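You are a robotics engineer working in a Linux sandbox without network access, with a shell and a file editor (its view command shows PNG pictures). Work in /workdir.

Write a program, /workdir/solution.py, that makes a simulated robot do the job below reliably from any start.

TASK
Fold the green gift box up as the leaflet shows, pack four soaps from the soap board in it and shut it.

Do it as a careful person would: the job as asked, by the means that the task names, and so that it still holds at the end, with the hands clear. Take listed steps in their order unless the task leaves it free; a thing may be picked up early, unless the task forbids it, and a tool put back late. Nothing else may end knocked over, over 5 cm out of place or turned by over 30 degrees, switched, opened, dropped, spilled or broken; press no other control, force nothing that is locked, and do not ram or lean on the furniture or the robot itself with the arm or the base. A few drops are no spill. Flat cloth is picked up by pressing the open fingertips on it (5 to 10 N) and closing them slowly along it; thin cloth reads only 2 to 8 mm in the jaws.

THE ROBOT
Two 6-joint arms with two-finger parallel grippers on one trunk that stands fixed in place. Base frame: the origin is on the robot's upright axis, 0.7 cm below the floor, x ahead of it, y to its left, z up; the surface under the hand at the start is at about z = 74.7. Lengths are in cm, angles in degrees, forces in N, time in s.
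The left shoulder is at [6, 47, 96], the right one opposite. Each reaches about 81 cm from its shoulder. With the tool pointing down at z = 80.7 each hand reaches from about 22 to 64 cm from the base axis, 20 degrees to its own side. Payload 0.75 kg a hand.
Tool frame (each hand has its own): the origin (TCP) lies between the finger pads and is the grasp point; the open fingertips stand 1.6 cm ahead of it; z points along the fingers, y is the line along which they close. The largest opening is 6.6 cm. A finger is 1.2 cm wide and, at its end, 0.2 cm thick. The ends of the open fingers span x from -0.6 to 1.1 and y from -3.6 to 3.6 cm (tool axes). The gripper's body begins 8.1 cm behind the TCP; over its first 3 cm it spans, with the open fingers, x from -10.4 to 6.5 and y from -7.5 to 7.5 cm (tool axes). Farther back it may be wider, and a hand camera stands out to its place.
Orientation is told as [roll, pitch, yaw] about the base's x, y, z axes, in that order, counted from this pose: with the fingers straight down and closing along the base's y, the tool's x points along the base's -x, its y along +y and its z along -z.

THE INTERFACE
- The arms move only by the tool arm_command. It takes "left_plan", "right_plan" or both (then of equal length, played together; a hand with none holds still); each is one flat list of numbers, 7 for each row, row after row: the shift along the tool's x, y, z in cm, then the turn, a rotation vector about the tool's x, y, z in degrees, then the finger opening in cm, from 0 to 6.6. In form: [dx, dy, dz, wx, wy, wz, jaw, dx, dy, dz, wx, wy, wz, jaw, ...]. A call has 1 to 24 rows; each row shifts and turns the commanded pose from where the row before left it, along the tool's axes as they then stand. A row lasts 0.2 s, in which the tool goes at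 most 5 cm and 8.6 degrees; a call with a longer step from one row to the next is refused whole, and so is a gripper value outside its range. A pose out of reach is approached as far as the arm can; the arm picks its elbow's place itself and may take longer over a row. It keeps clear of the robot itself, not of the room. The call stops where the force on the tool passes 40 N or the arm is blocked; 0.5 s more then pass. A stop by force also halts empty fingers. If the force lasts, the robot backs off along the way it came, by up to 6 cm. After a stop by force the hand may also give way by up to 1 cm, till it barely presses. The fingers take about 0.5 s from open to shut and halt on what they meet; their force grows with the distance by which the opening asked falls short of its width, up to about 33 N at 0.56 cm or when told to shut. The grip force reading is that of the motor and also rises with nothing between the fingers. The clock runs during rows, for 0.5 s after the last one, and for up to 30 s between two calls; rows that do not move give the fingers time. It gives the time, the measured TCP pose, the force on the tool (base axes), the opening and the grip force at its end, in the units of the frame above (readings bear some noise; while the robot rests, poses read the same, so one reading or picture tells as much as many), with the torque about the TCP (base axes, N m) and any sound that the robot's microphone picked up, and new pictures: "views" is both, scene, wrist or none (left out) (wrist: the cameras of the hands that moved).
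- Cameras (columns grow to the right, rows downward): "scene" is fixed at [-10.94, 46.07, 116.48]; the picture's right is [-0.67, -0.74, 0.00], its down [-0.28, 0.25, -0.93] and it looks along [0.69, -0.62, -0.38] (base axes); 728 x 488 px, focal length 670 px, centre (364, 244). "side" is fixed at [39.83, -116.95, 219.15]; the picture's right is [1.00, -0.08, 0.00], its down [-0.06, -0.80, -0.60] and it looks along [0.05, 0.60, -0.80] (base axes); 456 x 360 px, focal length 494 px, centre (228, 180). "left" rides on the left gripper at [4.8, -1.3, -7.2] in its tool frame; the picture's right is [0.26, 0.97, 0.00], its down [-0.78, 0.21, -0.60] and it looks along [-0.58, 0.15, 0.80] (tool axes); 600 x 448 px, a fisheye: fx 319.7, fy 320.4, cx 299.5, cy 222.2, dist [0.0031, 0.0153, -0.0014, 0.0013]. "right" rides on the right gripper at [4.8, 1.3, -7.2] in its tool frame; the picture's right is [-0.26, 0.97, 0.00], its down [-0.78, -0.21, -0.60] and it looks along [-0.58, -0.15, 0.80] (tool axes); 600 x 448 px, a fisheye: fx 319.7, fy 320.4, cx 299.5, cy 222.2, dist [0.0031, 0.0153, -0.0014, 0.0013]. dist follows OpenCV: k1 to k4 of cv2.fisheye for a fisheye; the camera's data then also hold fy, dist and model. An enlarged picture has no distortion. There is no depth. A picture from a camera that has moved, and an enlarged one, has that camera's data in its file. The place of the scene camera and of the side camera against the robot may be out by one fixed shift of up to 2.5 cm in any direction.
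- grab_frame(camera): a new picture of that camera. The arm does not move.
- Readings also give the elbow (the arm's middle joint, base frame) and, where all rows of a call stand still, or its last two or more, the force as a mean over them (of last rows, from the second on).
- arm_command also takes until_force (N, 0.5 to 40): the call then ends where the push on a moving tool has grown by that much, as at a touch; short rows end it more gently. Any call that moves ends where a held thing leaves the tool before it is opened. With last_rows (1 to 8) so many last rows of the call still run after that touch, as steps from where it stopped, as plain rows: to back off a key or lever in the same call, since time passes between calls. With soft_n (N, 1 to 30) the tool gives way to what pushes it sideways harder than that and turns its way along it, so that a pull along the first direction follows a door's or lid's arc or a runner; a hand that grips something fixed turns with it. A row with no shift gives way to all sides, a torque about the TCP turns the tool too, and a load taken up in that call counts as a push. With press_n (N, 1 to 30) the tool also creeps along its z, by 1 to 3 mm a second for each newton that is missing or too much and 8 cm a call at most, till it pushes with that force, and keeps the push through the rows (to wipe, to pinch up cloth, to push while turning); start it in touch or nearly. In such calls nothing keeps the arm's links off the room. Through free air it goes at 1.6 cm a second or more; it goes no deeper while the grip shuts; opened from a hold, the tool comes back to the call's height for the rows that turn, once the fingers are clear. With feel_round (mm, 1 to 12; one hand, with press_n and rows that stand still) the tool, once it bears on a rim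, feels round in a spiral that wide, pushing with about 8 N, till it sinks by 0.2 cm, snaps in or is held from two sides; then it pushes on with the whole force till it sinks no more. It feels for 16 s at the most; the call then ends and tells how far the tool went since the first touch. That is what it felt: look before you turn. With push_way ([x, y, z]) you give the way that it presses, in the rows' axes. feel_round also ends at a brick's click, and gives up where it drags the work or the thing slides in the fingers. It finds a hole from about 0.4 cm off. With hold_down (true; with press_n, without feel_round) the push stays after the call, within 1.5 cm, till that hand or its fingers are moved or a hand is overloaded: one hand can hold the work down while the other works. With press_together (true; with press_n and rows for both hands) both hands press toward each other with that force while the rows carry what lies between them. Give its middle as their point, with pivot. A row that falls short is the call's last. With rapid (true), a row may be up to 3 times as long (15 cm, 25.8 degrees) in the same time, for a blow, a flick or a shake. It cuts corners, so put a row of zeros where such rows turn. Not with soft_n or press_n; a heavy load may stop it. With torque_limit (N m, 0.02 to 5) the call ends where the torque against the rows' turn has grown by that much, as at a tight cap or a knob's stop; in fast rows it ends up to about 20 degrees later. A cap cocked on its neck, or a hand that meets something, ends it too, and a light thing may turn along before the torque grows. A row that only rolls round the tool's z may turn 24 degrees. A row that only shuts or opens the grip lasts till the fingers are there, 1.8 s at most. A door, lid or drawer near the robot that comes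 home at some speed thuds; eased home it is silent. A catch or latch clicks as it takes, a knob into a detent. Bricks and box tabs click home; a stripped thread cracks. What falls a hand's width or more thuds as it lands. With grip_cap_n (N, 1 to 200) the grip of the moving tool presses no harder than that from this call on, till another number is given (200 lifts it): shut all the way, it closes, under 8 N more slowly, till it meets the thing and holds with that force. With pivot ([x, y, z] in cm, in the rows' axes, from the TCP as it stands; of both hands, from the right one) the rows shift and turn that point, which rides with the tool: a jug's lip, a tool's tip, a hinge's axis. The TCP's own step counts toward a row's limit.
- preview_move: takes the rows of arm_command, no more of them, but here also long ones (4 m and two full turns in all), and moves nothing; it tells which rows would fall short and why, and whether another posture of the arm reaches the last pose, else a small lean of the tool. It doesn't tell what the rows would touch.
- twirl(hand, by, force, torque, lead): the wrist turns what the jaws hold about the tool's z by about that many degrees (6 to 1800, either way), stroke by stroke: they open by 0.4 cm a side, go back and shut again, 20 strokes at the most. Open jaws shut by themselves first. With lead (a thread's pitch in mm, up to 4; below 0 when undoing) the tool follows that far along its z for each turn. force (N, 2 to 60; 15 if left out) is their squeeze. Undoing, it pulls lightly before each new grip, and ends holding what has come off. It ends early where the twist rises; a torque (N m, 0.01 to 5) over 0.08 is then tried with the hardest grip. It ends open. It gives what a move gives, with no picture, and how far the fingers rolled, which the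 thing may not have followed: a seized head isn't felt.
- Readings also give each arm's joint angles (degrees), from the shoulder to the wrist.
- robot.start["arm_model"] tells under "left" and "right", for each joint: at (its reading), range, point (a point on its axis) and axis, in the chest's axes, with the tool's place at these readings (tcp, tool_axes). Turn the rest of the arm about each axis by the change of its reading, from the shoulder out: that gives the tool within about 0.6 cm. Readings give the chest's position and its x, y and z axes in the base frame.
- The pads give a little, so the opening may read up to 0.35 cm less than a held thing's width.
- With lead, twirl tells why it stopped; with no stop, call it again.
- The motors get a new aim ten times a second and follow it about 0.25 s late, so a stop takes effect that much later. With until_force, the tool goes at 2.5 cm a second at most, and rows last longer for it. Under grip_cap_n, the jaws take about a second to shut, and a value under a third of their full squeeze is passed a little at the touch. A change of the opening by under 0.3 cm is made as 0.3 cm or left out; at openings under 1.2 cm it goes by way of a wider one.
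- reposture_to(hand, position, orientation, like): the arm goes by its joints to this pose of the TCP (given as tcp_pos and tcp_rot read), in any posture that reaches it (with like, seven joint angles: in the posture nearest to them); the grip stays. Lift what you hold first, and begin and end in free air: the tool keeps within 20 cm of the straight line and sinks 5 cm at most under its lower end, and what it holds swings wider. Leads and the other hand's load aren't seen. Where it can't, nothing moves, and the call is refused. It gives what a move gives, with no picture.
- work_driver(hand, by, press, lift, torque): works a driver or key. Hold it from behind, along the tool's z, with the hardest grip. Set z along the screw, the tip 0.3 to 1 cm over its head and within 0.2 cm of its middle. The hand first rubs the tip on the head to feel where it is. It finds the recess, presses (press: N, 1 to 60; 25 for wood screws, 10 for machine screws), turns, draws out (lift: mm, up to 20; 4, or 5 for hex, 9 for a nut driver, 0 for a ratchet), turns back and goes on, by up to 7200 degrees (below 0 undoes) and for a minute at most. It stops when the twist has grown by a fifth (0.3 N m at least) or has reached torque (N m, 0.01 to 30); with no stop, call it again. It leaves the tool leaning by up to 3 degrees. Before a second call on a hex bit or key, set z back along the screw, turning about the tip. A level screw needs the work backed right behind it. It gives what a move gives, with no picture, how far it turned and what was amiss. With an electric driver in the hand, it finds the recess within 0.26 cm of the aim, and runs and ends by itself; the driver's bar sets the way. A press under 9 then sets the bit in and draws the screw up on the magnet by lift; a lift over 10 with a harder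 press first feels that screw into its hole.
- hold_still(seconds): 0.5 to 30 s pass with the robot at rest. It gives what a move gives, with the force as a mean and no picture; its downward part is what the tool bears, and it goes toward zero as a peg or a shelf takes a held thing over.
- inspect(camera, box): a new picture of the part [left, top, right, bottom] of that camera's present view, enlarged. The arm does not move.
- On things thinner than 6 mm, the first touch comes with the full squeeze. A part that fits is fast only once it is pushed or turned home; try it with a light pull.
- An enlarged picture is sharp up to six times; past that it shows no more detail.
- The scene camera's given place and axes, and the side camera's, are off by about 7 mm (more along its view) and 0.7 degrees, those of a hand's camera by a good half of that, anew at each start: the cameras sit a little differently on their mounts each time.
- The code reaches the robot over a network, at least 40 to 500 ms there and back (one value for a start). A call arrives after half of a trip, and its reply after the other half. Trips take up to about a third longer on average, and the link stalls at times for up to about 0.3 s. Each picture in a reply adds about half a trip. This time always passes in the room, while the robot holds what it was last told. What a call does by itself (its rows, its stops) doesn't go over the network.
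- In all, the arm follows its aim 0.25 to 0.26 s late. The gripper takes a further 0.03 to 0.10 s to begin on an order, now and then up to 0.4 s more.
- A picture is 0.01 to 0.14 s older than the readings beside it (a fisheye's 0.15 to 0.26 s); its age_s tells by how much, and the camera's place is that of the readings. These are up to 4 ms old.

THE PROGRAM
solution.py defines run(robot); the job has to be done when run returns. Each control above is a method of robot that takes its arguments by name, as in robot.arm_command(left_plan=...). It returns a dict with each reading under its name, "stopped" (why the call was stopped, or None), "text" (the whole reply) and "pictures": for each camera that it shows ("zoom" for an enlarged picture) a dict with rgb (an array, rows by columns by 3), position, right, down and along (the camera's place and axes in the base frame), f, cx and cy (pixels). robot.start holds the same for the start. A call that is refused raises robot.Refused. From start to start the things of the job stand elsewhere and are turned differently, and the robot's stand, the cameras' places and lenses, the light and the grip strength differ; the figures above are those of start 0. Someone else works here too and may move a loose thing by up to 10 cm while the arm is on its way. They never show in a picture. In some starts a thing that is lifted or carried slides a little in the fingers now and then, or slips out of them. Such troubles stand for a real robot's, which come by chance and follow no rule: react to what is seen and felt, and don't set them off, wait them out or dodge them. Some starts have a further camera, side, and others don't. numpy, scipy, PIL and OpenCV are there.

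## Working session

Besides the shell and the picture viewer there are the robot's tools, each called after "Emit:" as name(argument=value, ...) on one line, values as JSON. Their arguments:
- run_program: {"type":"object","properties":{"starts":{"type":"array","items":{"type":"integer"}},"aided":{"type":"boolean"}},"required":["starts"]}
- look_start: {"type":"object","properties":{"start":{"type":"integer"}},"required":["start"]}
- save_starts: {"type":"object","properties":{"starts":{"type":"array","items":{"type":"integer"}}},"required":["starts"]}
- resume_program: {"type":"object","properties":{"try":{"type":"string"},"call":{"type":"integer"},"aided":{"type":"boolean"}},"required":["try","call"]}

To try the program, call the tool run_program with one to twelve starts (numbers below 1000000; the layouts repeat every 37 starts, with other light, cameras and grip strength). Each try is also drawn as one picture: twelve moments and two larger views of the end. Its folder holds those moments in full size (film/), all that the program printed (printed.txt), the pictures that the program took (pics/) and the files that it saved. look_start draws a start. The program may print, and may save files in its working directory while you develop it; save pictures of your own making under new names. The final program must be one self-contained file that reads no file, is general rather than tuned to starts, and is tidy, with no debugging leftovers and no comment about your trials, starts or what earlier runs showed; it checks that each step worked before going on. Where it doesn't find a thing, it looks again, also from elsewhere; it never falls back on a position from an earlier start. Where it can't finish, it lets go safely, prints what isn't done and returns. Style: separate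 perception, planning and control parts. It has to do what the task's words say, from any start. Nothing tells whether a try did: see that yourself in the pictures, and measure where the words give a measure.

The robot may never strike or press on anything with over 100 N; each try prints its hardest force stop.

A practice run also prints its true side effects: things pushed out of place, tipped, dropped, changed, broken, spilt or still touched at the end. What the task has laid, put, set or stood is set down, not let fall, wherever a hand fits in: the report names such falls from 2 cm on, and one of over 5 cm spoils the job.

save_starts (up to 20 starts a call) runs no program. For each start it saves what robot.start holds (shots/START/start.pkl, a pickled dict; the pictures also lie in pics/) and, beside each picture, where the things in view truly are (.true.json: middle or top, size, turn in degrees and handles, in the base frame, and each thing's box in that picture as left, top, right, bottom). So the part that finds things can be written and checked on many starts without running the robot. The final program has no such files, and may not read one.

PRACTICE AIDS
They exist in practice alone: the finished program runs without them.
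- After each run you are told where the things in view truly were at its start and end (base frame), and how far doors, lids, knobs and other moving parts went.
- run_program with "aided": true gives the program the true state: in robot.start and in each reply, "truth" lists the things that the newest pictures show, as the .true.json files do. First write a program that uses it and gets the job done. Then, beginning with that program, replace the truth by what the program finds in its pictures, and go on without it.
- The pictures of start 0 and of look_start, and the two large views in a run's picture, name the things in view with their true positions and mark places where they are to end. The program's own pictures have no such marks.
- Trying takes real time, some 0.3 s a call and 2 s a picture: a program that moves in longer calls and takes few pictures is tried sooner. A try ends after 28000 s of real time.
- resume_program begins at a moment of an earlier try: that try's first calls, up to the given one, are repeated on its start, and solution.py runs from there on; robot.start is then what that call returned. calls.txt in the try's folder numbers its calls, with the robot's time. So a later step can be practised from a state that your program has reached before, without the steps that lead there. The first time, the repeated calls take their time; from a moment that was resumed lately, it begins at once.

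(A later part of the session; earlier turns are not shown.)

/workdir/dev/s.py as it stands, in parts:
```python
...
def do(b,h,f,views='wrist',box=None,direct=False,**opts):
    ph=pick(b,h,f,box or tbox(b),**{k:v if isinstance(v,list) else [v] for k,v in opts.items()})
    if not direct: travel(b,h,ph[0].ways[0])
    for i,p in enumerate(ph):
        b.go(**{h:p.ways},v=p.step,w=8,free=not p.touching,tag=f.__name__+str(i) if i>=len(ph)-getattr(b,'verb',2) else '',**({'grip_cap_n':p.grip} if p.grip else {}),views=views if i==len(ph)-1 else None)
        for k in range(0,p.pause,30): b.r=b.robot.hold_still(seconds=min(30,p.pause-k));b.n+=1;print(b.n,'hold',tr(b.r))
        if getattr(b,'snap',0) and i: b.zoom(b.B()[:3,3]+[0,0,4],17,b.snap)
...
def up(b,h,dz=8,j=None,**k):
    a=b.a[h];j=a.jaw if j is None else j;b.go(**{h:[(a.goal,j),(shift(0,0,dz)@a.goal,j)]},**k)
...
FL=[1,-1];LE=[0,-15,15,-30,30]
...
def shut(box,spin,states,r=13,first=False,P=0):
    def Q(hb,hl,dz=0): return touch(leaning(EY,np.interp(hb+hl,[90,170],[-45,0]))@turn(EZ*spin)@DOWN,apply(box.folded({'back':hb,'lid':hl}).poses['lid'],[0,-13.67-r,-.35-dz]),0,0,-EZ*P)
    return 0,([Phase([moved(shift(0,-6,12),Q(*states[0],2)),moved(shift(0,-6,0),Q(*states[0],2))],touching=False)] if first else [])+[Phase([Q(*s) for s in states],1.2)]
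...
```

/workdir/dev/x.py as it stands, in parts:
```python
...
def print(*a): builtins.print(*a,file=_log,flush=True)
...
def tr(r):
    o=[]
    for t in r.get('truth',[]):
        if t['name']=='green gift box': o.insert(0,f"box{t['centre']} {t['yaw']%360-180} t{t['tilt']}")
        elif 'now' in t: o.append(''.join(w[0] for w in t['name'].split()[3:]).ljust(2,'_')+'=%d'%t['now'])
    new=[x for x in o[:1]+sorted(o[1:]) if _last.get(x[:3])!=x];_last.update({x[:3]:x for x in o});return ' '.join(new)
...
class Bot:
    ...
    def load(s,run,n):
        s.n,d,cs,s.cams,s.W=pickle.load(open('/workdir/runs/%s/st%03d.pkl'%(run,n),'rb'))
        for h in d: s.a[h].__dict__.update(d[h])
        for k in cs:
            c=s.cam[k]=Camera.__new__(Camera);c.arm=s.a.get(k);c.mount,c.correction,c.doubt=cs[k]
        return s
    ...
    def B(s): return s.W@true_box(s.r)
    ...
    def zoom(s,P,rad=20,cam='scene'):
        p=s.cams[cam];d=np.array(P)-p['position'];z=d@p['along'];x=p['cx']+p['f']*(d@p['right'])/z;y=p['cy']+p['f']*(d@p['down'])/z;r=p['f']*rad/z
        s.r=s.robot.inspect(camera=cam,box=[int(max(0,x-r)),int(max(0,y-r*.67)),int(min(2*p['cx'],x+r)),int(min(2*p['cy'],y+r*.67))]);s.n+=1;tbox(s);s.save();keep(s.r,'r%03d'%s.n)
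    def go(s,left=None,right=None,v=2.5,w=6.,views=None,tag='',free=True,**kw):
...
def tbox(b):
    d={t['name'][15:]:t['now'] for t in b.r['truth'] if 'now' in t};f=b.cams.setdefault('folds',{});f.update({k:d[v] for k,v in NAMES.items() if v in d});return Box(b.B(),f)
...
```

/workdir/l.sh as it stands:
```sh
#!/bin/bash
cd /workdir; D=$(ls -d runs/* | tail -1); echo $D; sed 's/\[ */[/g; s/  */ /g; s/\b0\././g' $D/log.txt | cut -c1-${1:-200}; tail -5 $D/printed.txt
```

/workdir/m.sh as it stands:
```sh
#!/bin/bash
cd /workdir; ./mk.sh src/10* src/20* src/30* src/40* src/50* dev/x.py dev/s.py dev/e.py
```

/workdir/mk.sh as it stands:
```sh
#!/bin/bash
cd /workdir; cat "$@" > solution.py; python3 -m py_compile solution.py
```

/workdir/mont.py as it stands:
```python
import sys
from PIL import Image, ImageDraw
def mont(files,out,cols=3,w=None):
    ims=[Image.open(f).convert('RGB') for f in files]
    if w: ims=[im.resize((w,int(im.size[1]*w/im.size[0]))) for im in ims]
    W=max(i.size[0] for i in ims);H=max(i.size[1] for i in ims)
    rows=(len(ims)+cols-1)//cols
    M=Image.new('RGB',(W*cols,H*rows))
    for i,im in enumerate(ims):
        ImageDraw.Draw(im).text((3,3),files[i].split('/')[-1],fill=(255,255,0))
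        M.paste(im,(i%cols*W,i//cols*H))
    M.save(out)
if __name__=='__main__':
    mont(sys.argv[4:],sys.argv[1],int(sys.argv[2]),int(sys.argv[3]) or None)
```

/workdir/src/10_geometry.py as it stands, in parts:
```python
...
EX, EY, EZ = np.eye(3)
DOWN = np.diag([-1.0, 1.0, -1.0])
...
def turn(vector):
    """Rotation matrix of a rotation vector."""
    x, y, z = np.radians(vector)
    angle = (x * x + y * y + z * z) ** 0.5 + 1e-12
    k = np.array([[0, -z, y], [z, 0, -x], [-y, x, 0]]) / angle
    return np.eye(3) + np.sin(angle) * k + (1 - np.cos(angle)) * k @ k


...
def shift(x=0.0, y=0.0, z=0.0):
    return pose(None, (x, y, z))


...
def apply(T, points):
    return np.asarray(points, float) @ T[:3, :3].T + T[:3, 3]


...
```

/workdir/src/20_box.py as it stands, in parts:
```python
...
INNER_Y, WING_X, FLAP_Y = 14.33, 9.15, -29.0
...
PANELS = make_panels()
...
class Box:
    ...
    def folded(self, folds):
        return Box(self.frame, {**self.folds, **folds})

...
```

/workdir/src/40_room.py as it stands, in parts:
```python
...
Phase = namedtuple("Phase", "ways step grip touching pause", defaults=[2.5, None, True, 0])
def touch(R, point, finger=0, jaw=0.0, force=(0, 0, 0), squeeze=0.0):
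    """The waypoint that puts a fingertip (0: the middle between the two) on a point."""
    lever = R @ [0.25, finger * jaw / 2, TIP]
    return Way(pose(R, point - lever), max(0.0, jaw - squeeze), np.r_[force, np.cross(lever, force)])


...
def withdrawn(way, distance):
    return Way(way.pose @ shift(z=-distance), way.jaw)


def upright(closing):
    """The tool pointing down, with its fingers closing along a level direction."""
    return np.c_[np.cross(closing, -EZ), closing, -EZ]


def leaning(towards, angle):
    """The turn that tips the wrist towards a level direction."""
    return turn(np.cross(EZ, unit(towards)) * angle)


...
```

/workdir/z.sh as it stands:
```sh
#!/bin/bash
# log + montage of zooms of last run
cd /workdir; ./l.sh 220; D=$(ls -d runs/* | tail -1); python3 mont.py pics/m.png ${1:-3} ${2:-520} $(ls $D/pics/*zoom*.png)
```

Emit:
resume_program(try="049_start4", call=424, aided=true)

```text
start 4: the program ran to its end; ended at 1483 s after 11 calls; force stops 0; side effects: gift box roll is still touched; gift box lid is still touched; picture: runs/050_start4/film.png
truly, at the start (base frame, cm): green gift box middle [42.7, -7.5, 74.9], turned 177.0 degrees; soap middle [38.5, 33.1, 76.6], turned -148.0 degrees; green gift box inside top [42.7, -7.6, 75.1], turned 177.0 degrees; soap middle [47.3, 20.7, 76.6], turned -147.0 degrees; soap middle [42.3, 26.4, 76.6], turned -144.0 degrees; soap middle [33.5, 38.8, 76.6], turned -143.0 degrees; green gift box right front ear middle [30.9, 4.0, 74.9], turned to -0.0 degrees (shut 90.0, open 0.0); green gift box right side middle [30.3, -6.8, 74.9], turned to 0.0 degrees (shut 90.0, open 0.0); green gift box front wall middle [43.3, 3.4, 74.9], turned to -0.0 degrees (shut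 90.0, open 0.0); green gift box wall top middle [43.5, 6.5, 74.9], turned to -0.0 degrees (shut 90.0, open 0.0); green gift box inner wall middle [43.7, 9.6, 74.9], turned to -0.0 degrees (shut 90.0, open 0.0); green gift box right back ear middle [29.7, -17.5, 74.9], turned to 0.0 degrees (shut 90.0, open 0.0); green gift box back wall middle [42.0, -18.4, 74.9], turned to -0.0 degrees (shut 90.0, open 0.0); green gift box left front ear middle [55.7, 2.5, 74.9], turned to -0.0 degrees (shut 90.0, open 0.0); green gift box left side middle [55.1, -8.2, 74.9], turned to 0.0 degrees (shut 90.0, open 0.0); soap board middle [40.4, 29.7, 75.2], turned -145.0 degrees
truly, at the end (base frame, cm): green gift box middle [41.4, -9.4, 74.9], turned -178.0 degrees; soap middle [38.5, 33.1, 76.6], turned -148.0 degrees; green gift box inside top [41.4, -9.5, 75.1], turned -178.0 degrees; soap middle [47.3, 20.7, 76.6], turned -147.0 degrees; soap middle [42.3, 26.4, 76.6], turned -144.0 degrees; soap middle [33.5, 38.8, 76.6], turned -143.0 degrees; green gift box wall top middle [41.2, -1.6, 80.4], turned to 86.6 degrees (shut 90.0, open 0.0); green gift box lid flap middle [41.3, -3.8, 86.4], turned to 101.8 degrees (shut 90.0, open 0.0); green gift box front wall middle [41.2, -1.2, 77.7], turned to 90.5 degrees (shut 90.0, open 0.0); green gift box inner wall middle [41.2, -2.0, 77.7], turned to 92.6 degrees (shut 90.0, open 0.0); green gift box lid middle [41.5, -11.0, 84.5], turned to 57.2 degrees (shut 90.0, open 0.0); green gift box right lid wing middle [32.6, -9.9, 82.9], turned to 100.6 degrees (shut 90.0, open 0.0); green gift box left lid wing middle [50.6, -9.3, 82.9], turned to 91.4 degrees (shut 90.0, open 0.0); green gift box left side middle [51.1, -9.1, 77.7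], turned to 89.1 degrees (shut 90.0, open 0.0); green gift box right side middle [31.8, -9.7, 77.7], turned to 89.4 degrees (shut 90.0, open 0.0); green gift box back wall middle [41.7, -17.5, 77.7], turned to 90.4 degrees (shut 90.0, open 0.0)
truly, parts that move: green gift box right front ear turns from 90 (shut) to 0 (open) degrees: -0 at the start, -0 to -0 on the way, -0 at the end; green gift box right side turns from 90 (shut) to 0 (open) degrees: 0 at the start, 0 to 89.4 on the way, 89.4 at the end; green gift box front wall turns from 90 (shut) to 0 (open) degrees: -0 at the start, -0 to 90.5 on the way, 90.5 at the end; green gift box wall top turns from 90 (shut) to 0 (open) degrees: -0 at the start, -0 to 90.2 on the way, 86.6 at the end; green gift box inner wall turns from 90 (shut) to 0 (open) degrees: -0 at the start, -0 to 92.6 on the way, 92.6 at the end; green gift box right back ear turns from 90 (shut) to 0 (open) degrees: 0 at the start, 0 to 138.7 on the way, 87 at the end; green gift box back wall turns from 90 (shut) to 0 (open) degrees: -0 at the start, -0.1 to 90.5 on the way, 90.4 at the end; green gift box left front ear turns from 90 (shut) to 0 (open) degrees: -0 at the start, -0 to -0 on the way, -0 at the end
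```

```bash
cd /workdir && ./z.sh 3 520; grep press $(ls -d runs/* | tail -1)/log.txt
```

```text
runs/050_start4
PICK shut 4.0 0 [(89, 10), (70, 0), (55, 0)]
425 shut0 r e [-.1 -.1 -.2] F [0 1 1] gap .0 .0 box[41.3, -9.3, 74.9] 2.0 t0 bw=53 fw=89 iw=92 l_=3 lf=101 llw=91 rbe=87 rlw=100 rs=89 wt=86
426 out l e [.3 -. .8] F [7 -11 0] gap .0 5.5 
PICK pin 4.0 (0, 7.9, 5.5) 40 90 0 0
431 pin1 l e [.3 -.2 1.3] F [1 0 3] gap .0 6.5 box[41.3, -9.2, 74.9] 2.0 t0 l_=2 ls=89
432 press [.51 -.64 .13] [-6.1 6.9 16.4] ['clock: 1474.5', "left joints allow a turn about the tool's z of: [270.0, -80.0]"]
PICK shut 4.0 0 [(55, 0), (70, 0), (89, 10), (89, 20), (89, 30)]
433 shut0 r e [.1 -.3 -.1] F [-6 -6 0] gap .0 .1 box[41.4, -9.4, 74.9] 2.0 t0 bw=90 fw=90 l_=26
PICK shut -1.5 0 [(89, 30), (89, 45), (89, 60)]
434 shut0 r e [.1 -.3 -. ] F [-5 -6 1] gap .0 .1 l_=57
PICK shut -2.7 0 [(89, 68), (89, 68)]
432 press [ 0.51 -0.64  0.13] [-6.1  6.9 16.4] ['clock: 1474.5', "left joints allow a turn about the tool's z of: [270.0, -80.0]"]
```

```bash
cd /workdir && cat > dev/e.py <<'EOF'
def run(robot):
    b=Bot(robot).load('050_start4',434);b.quiet=1;b.verb=1;b.least=-2;box=tbox(b)
    S=lambda st,**k:do(b,'right',shut,spin=0,states=[st],box=box,views=None,direct=True,**k)
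    a=b.a['left'];b.go(left=[(shift(0,1,3)@a.goal,0),(shift(0,16,8)@a.goal,0)],tag='away',free=False);box=tbox(b)
    for st in ((89,68),(89,74),(89,80),(89,85),(90,90)): S([st,st])
    b.zoom(b.B()[:3,3]+[0,0,5],18)
    for P in (8,16): S([(90,90)]*3,P=P)
    up(b,'right',10,tag='off');b.r=robot.hold_still(seconds=10);b.n+=1;print(tr(b.r));b.zoom(b.B()[:3,3]+[0,0,5],18)
EOF
./m.sh
```

```text
(no output)
```

Emit:
resume_program(try="050_start4", call=434, aided=true)

```text
start 4: the program ran to its end; ended at 1510 s after 12 calls; force stops 0; side effects: none; picture: runs/051_start4/film.png
truly, at the start (base frame, cm): green gift box middle [42.7, -7.5, 74.9], turned 177.0 degrees; soap middle [38.5, 33.1, 76.6], turned -148.0 degrees; green gift box inside top [42.7, -7.6, 75.1], turned 177.0 degrees; soap middle [47.3, 20.7, 76.6], turned -147.0 degrees; soap middle [42.3, 26.4, 76.6], turned -144.0 degrees; soap middle [33.5, 38.8, 76.6], turned -143.0 degrees; green gift box right front ear middle [30.9, 4.0, 74.9], turned to -0.0 degrees (shut 90.0, open 0.0); green gift box right side middle [30.3, -6.8, 74.9], turned to 0.0 degrees (shut 90.0, open 0.0); green gift box front wall middle [43.3, 3.4, 74.9], turned to -0.0 degrees (shut 90.0, open 0.0); green gift box wall top middle [43.5, 6.5, 74.9], turned to -0.0 degrees (shut 90.0, open 0.0); green gift box inner wall middle [43.7, 9.6, 74.9], turned to -0.0 degrees (shut 90.0, open 0.0); green gift box right back ear middle [29.7, -17.5, 74.9], turned to 0.0 degrees (shut 90.0, open 0.0); green gift box back wall middle [42.0, -18.4, 74.9], turned to -0.0 degrees (shut 90.0, open 0.0); green gift box left front ear middle [55.7, 2.5, 74.9], turned to -0.0 degrees (shut 90.0, open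 0.0); green gift box left side middle [55.1, -8.2, 74.9], turned to 0.0 degrees (shut 90.0, open 0.0); soap board middle [40.4, 29.7, 75.2], turned -145.0 degrees
truly, at the end (base frame, cm): green gift box middle [41.2, -8.2, 74.9], turned -178.0 degrees; soap middle [38.5, 33.1, 76.6], turned -148.0 degrees; green gift box inside top [41.2, -8.4, 75.1], turned -178.0 degrees; soap middle [47.3, 20.7, 76.6], turned -147.0 degrees; soap middle [42.3, 26.4, 76.6], turned -144.0 degrees; soap middle [33.5, 38.8, 76.6], turned -143.0 degrees; green gift box lid flap middle [41.4, -14.5, 93.1], turned to 101.4 degrees (shut 90.0, open 0.0); green gift box wall top middle [40.9, -0.4, 80.4], turned to 86.6 degrees (shut 90.0, open 0.0); green gift box inner wall middle [40.9, -0.7, 77.8], turned to 92.6 degrees (shut 90.0, open 0.0); green gift box front wall middle [40.9, 0.0, 77.7], turned to 89.5 degrees (shut 90.0, open 0.0); green gift box lid middle [41.5, -18.3, 86.6], turned to 53.2 degrees (shut 90.0, open 0.0); green gift box right lid wing middle [32.7, -16.5, 86.5], turned to 100.6 degrees (shut 90.0, open 0.0); green gift box left lid wing middle [50.6, -15.8, 86.5], turned to 91.4 degrees (shut 90.0, open 0.0); green gift box left side middle [50.8, -7.8, 77.7], turned to 89.6 degrees (shut 90.0, open 0.0); green gift box right side middle [31.5, -8.6, 77.7], turned to 89.6 degrees (shut 90.0, open 0.0); soap board middle [40.4, 29.7, 75.2], turned -145.0 degrees
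truly, parts that move: green gift box right front ear turns from 90 (shut) to 0 (open) degrees: -0 at the start, -0 to -0 on the way, -0 at the end; green gift box right side turns from 90 (shut) to 0 (open) degrees: 0 at the start, 0 to 89.6 on the way, 89.6 at the end; green gift box front wall turns from 90 (shut) to 0 (open) degrees: -0 at the start, -0 to 90.5 on the way, 89.5 at the end; green gift box wall top turns from 90 (shut) to 0 (open) degrees: -0 at the start, -0 to 86.7 on the way, 86.6 at the end; green gift box inner wall turns from 90 (shut) to 0 (open) degrees: -0 at the start, -0 to 92.6 on the way, 92.6 at the end; green gift box right back ear turns from 90 (shut) to 0 (open) degrees: 0 at the start, 0 to 90 on the way, 90 at the end; green gift box back wall turns from 90 (shut) to 0 (open) degrees: -0 at the start, -0 to 90.5 on the way, 90.2 at the end; green gift box left front ear turns from 90 (shut) to 0 (open) degrees: -0 at the start, -0 to -0 on the way, -0 at the end
```

```bash
cd /workdir && ./z.sh 2 520 | grep -v PICK
```

```text
runs/051_start4
435 away l e [.2 -.2 -2.2] F [6 -4 -2] gap .0 5.8 box[41.4, -8.8, 74.9] 2.0 t0 bw=90 fw=89 iw=92 l_=55 lbe=90 lf=101 ls=89 rlw=100 rs=89 wt=86
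436 shut0 r e [-. -.3 -.1] F [-5 -8 0] gap .0 .1 box[41.5, -8.4, 74.9] 2.0 t0 l_=64
437 shut0 r e [-. -.2 . ] F [-6 -8 1] gap .0 .0 box[41.5, -8.3, 74.9] 2.0 t0 l_=70
438 shut0 r e [-.1 -.2 . ] F [-6 -8 2] gap .0 .0 l_=76 rbe=90
439 shut0 r e [-. . .] F [-8 -9 2] gap .0 .0 box[41.5, -8.1, 74.9] 2.0 t0 l_=81
440 shut0 r e [. .1 .2] F [2 0 3] gap .0 .1 box[41.6, -8.0, 74.9] 2.0 t0 l_=87
442 shut0 r e [-.4 -.3 -.9] F [-2 -2 2] gap .0 .1 box[41.2, -8.3, 74.9] 2.0 t0 l_=92 llw=91
443 shut0 r e [-.4 -.4 -.9] F [-1 -3 8] gap .0 .1 box[41.2, -8.4, 74.9] 2.0 t0
444 off r e [-.2 -.2 -.5] F [0 0 -3] gap .0 .0 box[41.2, -8.2, 74.9] 2.0 t0 l_=55
l_=53
```

View /workdir/pics/m.png

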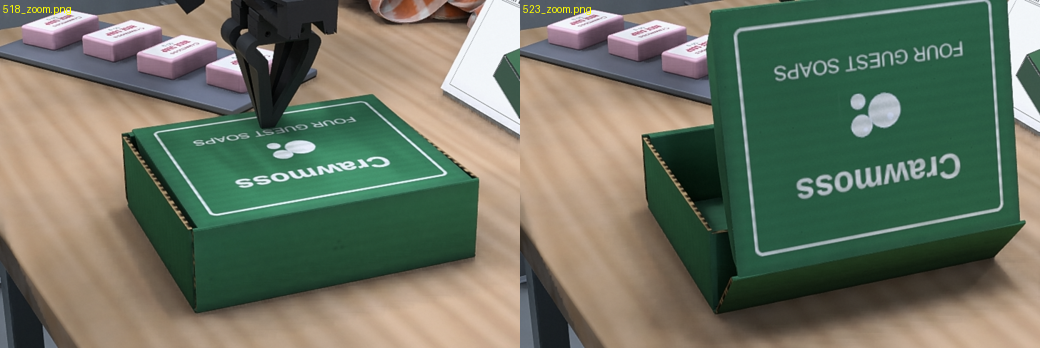

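```bash
cd /workdir; cat >> dev/s.py <<'EOF'
def unfold(box,name,flip,to):
    p=PANELS[name];t0=box.folds[name]
    def Q(th,j): return touch(turn(p.axis*(th-90))@upright(flip*p.outward),apply(box.folded({name:th}).poses[name],p.pivot+p.outward*2.6),0,j)
    o=Q(to,1.5)
    return 0,[Phase([withdrawn(Q(t0,5),7),Q(t0,5)],touching=False),Phase([Q(t0,0)],grip=15),Phase([Q(th,0) for th in np.linspace(t0,to,7)]+[o,o,withdrawn(o,7)])]
def steer(box,spin,states,r=2.4,first=False,F=0):
    def Q(hl,fl,dz=0,f=0): return touch(leaning(EY,45)@turn(EZ*spin)@DOWN,apply(box.folded({'back':89,'lid':hl,'flap':fl}).poses['flap'],[0,FLAP_Y-r,-.4-dz]),0,0,f*np.array([0,-1,-.3]))
    return 0,([Phase([Q(*states[0],6),Q(*states[0],2)],touching=False)] if first else [])+[Phase([Q(*s,0,F) for s in states],.6)]
EOF
cat > dev/e.py <<'EOF'
def run(robot):
    b=Bot(robot).load('044_start4',390);b.quiet=1;b.verb=1;b.least=-3
    do(b,'right',unfold,name='flap',flip=FL,to=55)
    do(b,'left',pin,p=[(-3,7.9,5.5)],lean=[40],head=[90,110],spin=[0,180,90,-90],P=15,views=None)
    for s in FL: do(b,'right',ear,s=s,t=-1,flip=FL,lean=LE,top=152)
    b.go(right=(shift(0,-18,8)@b.a['right'].goal,3));b.go(left=[(b.a['left'].goal,0,b.a['left'].f*1.6)]*2,tag='more',free=False)
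    do(b,'right',backup,s=1,flip=FL,l0=[-15,-25])
    box=tbox(b);hb=box.folds['back'];a=b.a['right'];b.go(right=[(shift(z=8)@a.goal,0)])
    S=lambda st,**k:do(b,'right',shut,spin=0,states=[st],box=box,views=None,direct=True,**k)
    S([(hb,0),(35,0),(50,0),(65,0),(80,0),(89,10),(89,25),(89,40),(89,48)],first=True)
    a=b.a['left'];b.go(left=[(a.goal,0),(shift(0,2,2)@a.goal,0),(shift(0,12,8)@a.goal,0)],tag='away');box=tbox(b)
    S([(89,60)]*2);box=tbox(b);b.zoom(b.B()[:3,3]+[0,0,7],18)
    T=lambda st,**k:do(b,'left',steer,spin=0,states=[st],box=box,views=None,direct=True,**k)
    T([(56,55),(64,65),(64,65)],first=True)
    a=b.a['right'];b.go(right=[(shift(0,-6,4)@a.goal,0)],tag='off');box=tbox(b)
    do(b,'right',pin,p=[(0,-7.5,5.8)],lean=[20],head=[-90],spin=[90,-90],P=25,views=None)
    T([(66,85)]*2,F=7);T([(68,104)]*2,F=12);b.zoom(b.B()[:3,3]+[0,0,5],18);T([(73,104),(79,104),(79,104)],F=12)
    a=b.a['left'];b.go(left=[(a.goal,0),(shift(0,4,1)@a.goal,0),(shift(0,12,8)@a.goal,0)],tag='away');up(b,'right',6,tag='up');b.zoom(b.B()[:3,3]+[0,0,5],18)
    do(b,'right',pin,p=[(0,5,5.5)],lean=[0],head=[-90],spin=[90,-90],P=12,views=None)
    up(b,'right',10,tag='off');b.r=robot.hold_still(seconds=20);b.n+=1;print(tr(b.r));b.zoom(b.B()[:3,3]+[0,0,5],18)
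EOF
sed -i 's/np.interp(hb+hl,\[90,170\],\[-45,0\])/np.interp(hb+hl,[90,170],[-45,-20])/' dev/s.py; ./m.sh
```

```text
(no output)
```

Emit:
resume_program(try="044_start4", call=390, aided=true)

```text
start 4: the program ran to its end; ended at 1422 s after 28 calls; force stops 0; side effects: gift box front is still touched; picture: runs/052_start4/film.png
truly, at the start (base frame, cm): green gift box middle [42.7, -7.5, 74.9], turned 177.0 degrees; soap middle [38.5, 33.1, 76.6], turned -148.0 degrees; green gift box inside top [42.7, -7.6, 75.1], turned 177.0 degrees; soap middle [47.3, 20.7, 76.6], turned -147.0 degrees; soap middle [42.3, 26.4, 76.6], turned -144.0 degrees; soap middle [33.5, 38.8, 76.6], turned -143.0 degrees; green gift box right front ear middle [30.9, 4.0, 74.9], turned to -0.0 degrees (shut 90.0, open 0.0); green gift box right side middle [30.3, -6.8, 74.9], turned to 0.0 degrees (shut 90.0, open 0.0); green gift box front wall middle [43.3, 3.4, 74.9], turned to -0.0 degrees (shut 90.0, open 0.0); green gift box wall top middle [43.5, 6.5, 74.9], turned to -0.0 degrees (shut 90.0, open 0.0); green gift box inner wall middle [43.7, 9.6, 74.9], turned to -0.0 degrees (shut 90.0, open 0.0); green gift box right back ear middle [29.7, -17.5, 74.9], turned to 0.0 degrees (shut 90.0, open 0.0); green gift box back wall middle [42.0, -18.4, 74.9], turned to -0.0 degrees (shut 90.0, open 0.0); green gift box left front ear middle [55.7, 2.5, 74.9], turned to -0.0 degrees (shut 90.0, open 0.0); green gift box left side middle [55.1, -8.2, 74.9], turned to 0.0 degrees (shut 90.0, open 0.0); soap board middle [40.4, 29.7, 75.2], turned -145.0 degrees
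truly, at the end (base frame, cm): green gift box middle [41.1, -11.1, 74.9], turned -179.0 degrees; soap middle [38.5, 33.1, 76.6], turned -148.0 degrees; green gift box inside top [41.1, -11.3, 75.1], turned -179.0 degrees; soap middle [47.3, 20.7, 76.6], turned -147.0 degrees; soap middle [42.3, 26.4, 76.6], turned -144.0 degrees; soap middle [33.5, 38.8, 76.6], turned -143.0 degrees; green gift box wall top middle [41.0, -3.3, 80.4], turned to 86.9 degrees (shut 90.0, open 0.0); green gift box front wall middle [41.0, -2.9, 77.7], turned to 89.5 degrees (shut 90.0, open 0.0); green gift box inner wall middle [41.0, -3.6, 77.7], turned to 92.3 degrees (shut 90.0, open 0.0); green gift box right side middle [31.4, -11.3, 77.7], turned to 89.0 degrees (shut 90.0, open 0.0); green gift box left side middle [50.8, -10.9, 77.7], turned to 89.2 degrees (shut 90.0, open 0.0); green gift box right back ear middle [34.5, -19.2, 77.7], turned to 86.8 degrees (shut 90.0, open 0.0); green gift box left back ear middle [48.1, -18.9, 77.7], turned to 87.1 degrees (shut 90.0, open 0.0); green gift box back wall middle [41.4, -22.0, 74.9], turned to -0.1 degrees (shut 90.0, open 0.0); green gift box left lid wing middle [50.7, -32.6, 77.0], turned to 91.1 degrees (shut 90.0, open 0.0); green gift box lid flap middle [41.7, -40.4, 77.2], turned to 82.4 degrees (shut 90.0, open 0.0)
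truly, parts that move: green gift box right front ear turns from 90 (shut) to 0 (open) degrees: -0 at the start, -0 to 89.6 on the way, 89.6 at the end; green gift box right side turns from 90 (shut) to 0 (open) degrees: 0 at the start, 0 to 89.4 on the way, 89 at the end; green gift box front wall turns from 90 (shut) to 0 (open) degrees: -0 at the start, -0 to 90.3 on the way, 89.5 at the end; green gift box wall top turns from 90 (shut) to 0 (open) degrees: -0 at the start, -0 to 90.2 on the way, 86.9 at the end; green gift box inner wall turns from 90 (shut) to 0 (open) degrees: -0 at the start, -0 to 92.3 on the way, 92.3 at the end; green gift box right back ear turns from 90 (shut) to 0 (open) degrees: 0 at the start, 0 to 138.9 on the way, 86.8 at the end; green gift box back wall turns from 90 (shut) to 0 (open) degrees: -0 at the start, -0.2 to -0 on the way, -0.1 at the end; green gift box left front ear turns from 90 (shut) to 0 (open) degrees: -0 at the start, -0 to 89.8 on the way, 89.8 at the end
```

```bash
cd /workdir && ./z.sh 2 520 | grep -v 'PICK [a-z]* [0-9.]'
```

```text
runs/052_start4
394 unfold2 r e [-.1 -.2 -.2] F [0 0 -4] gap 1.5 .0 box[40.9, -11.2, 74.9] 2.0 t0 bw=0 l_=0 lbe=79 lf=82 llw=91 ls=89 rbe=70 rlw=100 rs=89
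397 pin1 l e [-.4 .5 -.2] F [2 0 1] gap .0 .0 fw=89 iw=89 lfe=89 rfe=89 wt=90
402 hold box[41.5, -11.3, 75.0] -1.0 t0 lbe=145
403 ear3 r e [-.1 -.2 -.5] F [0 0 -4] gap 2.5 .1 box[41.5, -11.2, 74.9] .0 t0 lbe=87
408 hold box[41.2, -11.3, 75.2] .0 t2 fw=90 iw=92 rbe=138 rs=88 wt=86
409 ear3 r e [-.1 -.1 .1] F [1 0 -5] gap 2.52 .1 box[41.1, -11.1, 74.9] 1.0 t0 fw=89 rbe=86 rs=89
411 more l e [-.5 .5 -.2] F [3 -2 10] gap .0 .3 
417 backup4 r e [. -.4 -.1] F [1 0 -3] gap 4.5 .1 
PICK shut -7.3 0 [(-.1, 0), (35, 0), (50, 0), (65, 0), (80, 0), (89, 10), (89, 25), (89, 40), (89, 48)] Truels: cannot access 'runs/052_start4/pics/*zoom*.png': No such file or directory
Traceback (most recent call last):
  File "/workdir/mont.py", line 14, in <module>
    mont(sys.argv[4:],sys.argv[1],int(sys.argv[2]),int(sys.argv[3]) or None)
    ~~~~^^^^^^^^^^^^^^^^^^^^^^^^^^^^^^^^^^^^^^^^^^^^^^^^^^^^^^^^^^^^^^^^^^^^
  File "/workdir/mont.py", line 6, in mont
    W=max(i.size[0] for i in ims);H=max(i.size[1] for i in ims)
ValueError: max() iterable argument is empty
```

```bash
cd /workdir; ls; cat m.sh l.sh z.sh; wc -l src/* dev/*
```

```text
__pycache__
dev
geo0.py
l.sh
m.sh
mk.sh
mont.py
pics
r.sh
rect0.py
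runs
shots
solution.py
src
start0
summ.py
top0.py
z.sh
#!/bin/bash
cd /workdir; ./mk.sh src/10* src/20* src/30* src/40* src/50* dev/x.py dev/s.py dev/e.py
#!/bin/bash
cd /workdir; D=$(ls -d runs/* | tail -1); echo $D; sed 's/\[ */[/g; s/  */ /g; s/\b0\././g' $D/log.txt | cut -c1-${1:-200}; tail -5 $D/printed.txt
#!/bin/bash
# log + montage of zooms of last run
cd /workdir; ./l.sh 220; D=$(ls -d runs/* | tail -1); python3 mont.py pics/m.png ${1:-3} ${2:-520} $(ls $D/pics/*zoom*.png)
     171 src/10_geometry.py
     120 src/20_box.py
     199 src/30_vision.py
      81 src/40_room.py
      93 src/50_arm.py
  132548 dev/cal1.pkl
      79 dev/cal1.py
      32 dev/cal2.py
      32 dev/cal3.py
      18 dev/cal4.py
      12 dev/dry.py
      20 dev/e.py
      14 dev/fit1.py
      80 dev/lib0.py
      14 dev/load.py
     132 dev/s.py
     104 dev/x.py
  133749 total
```

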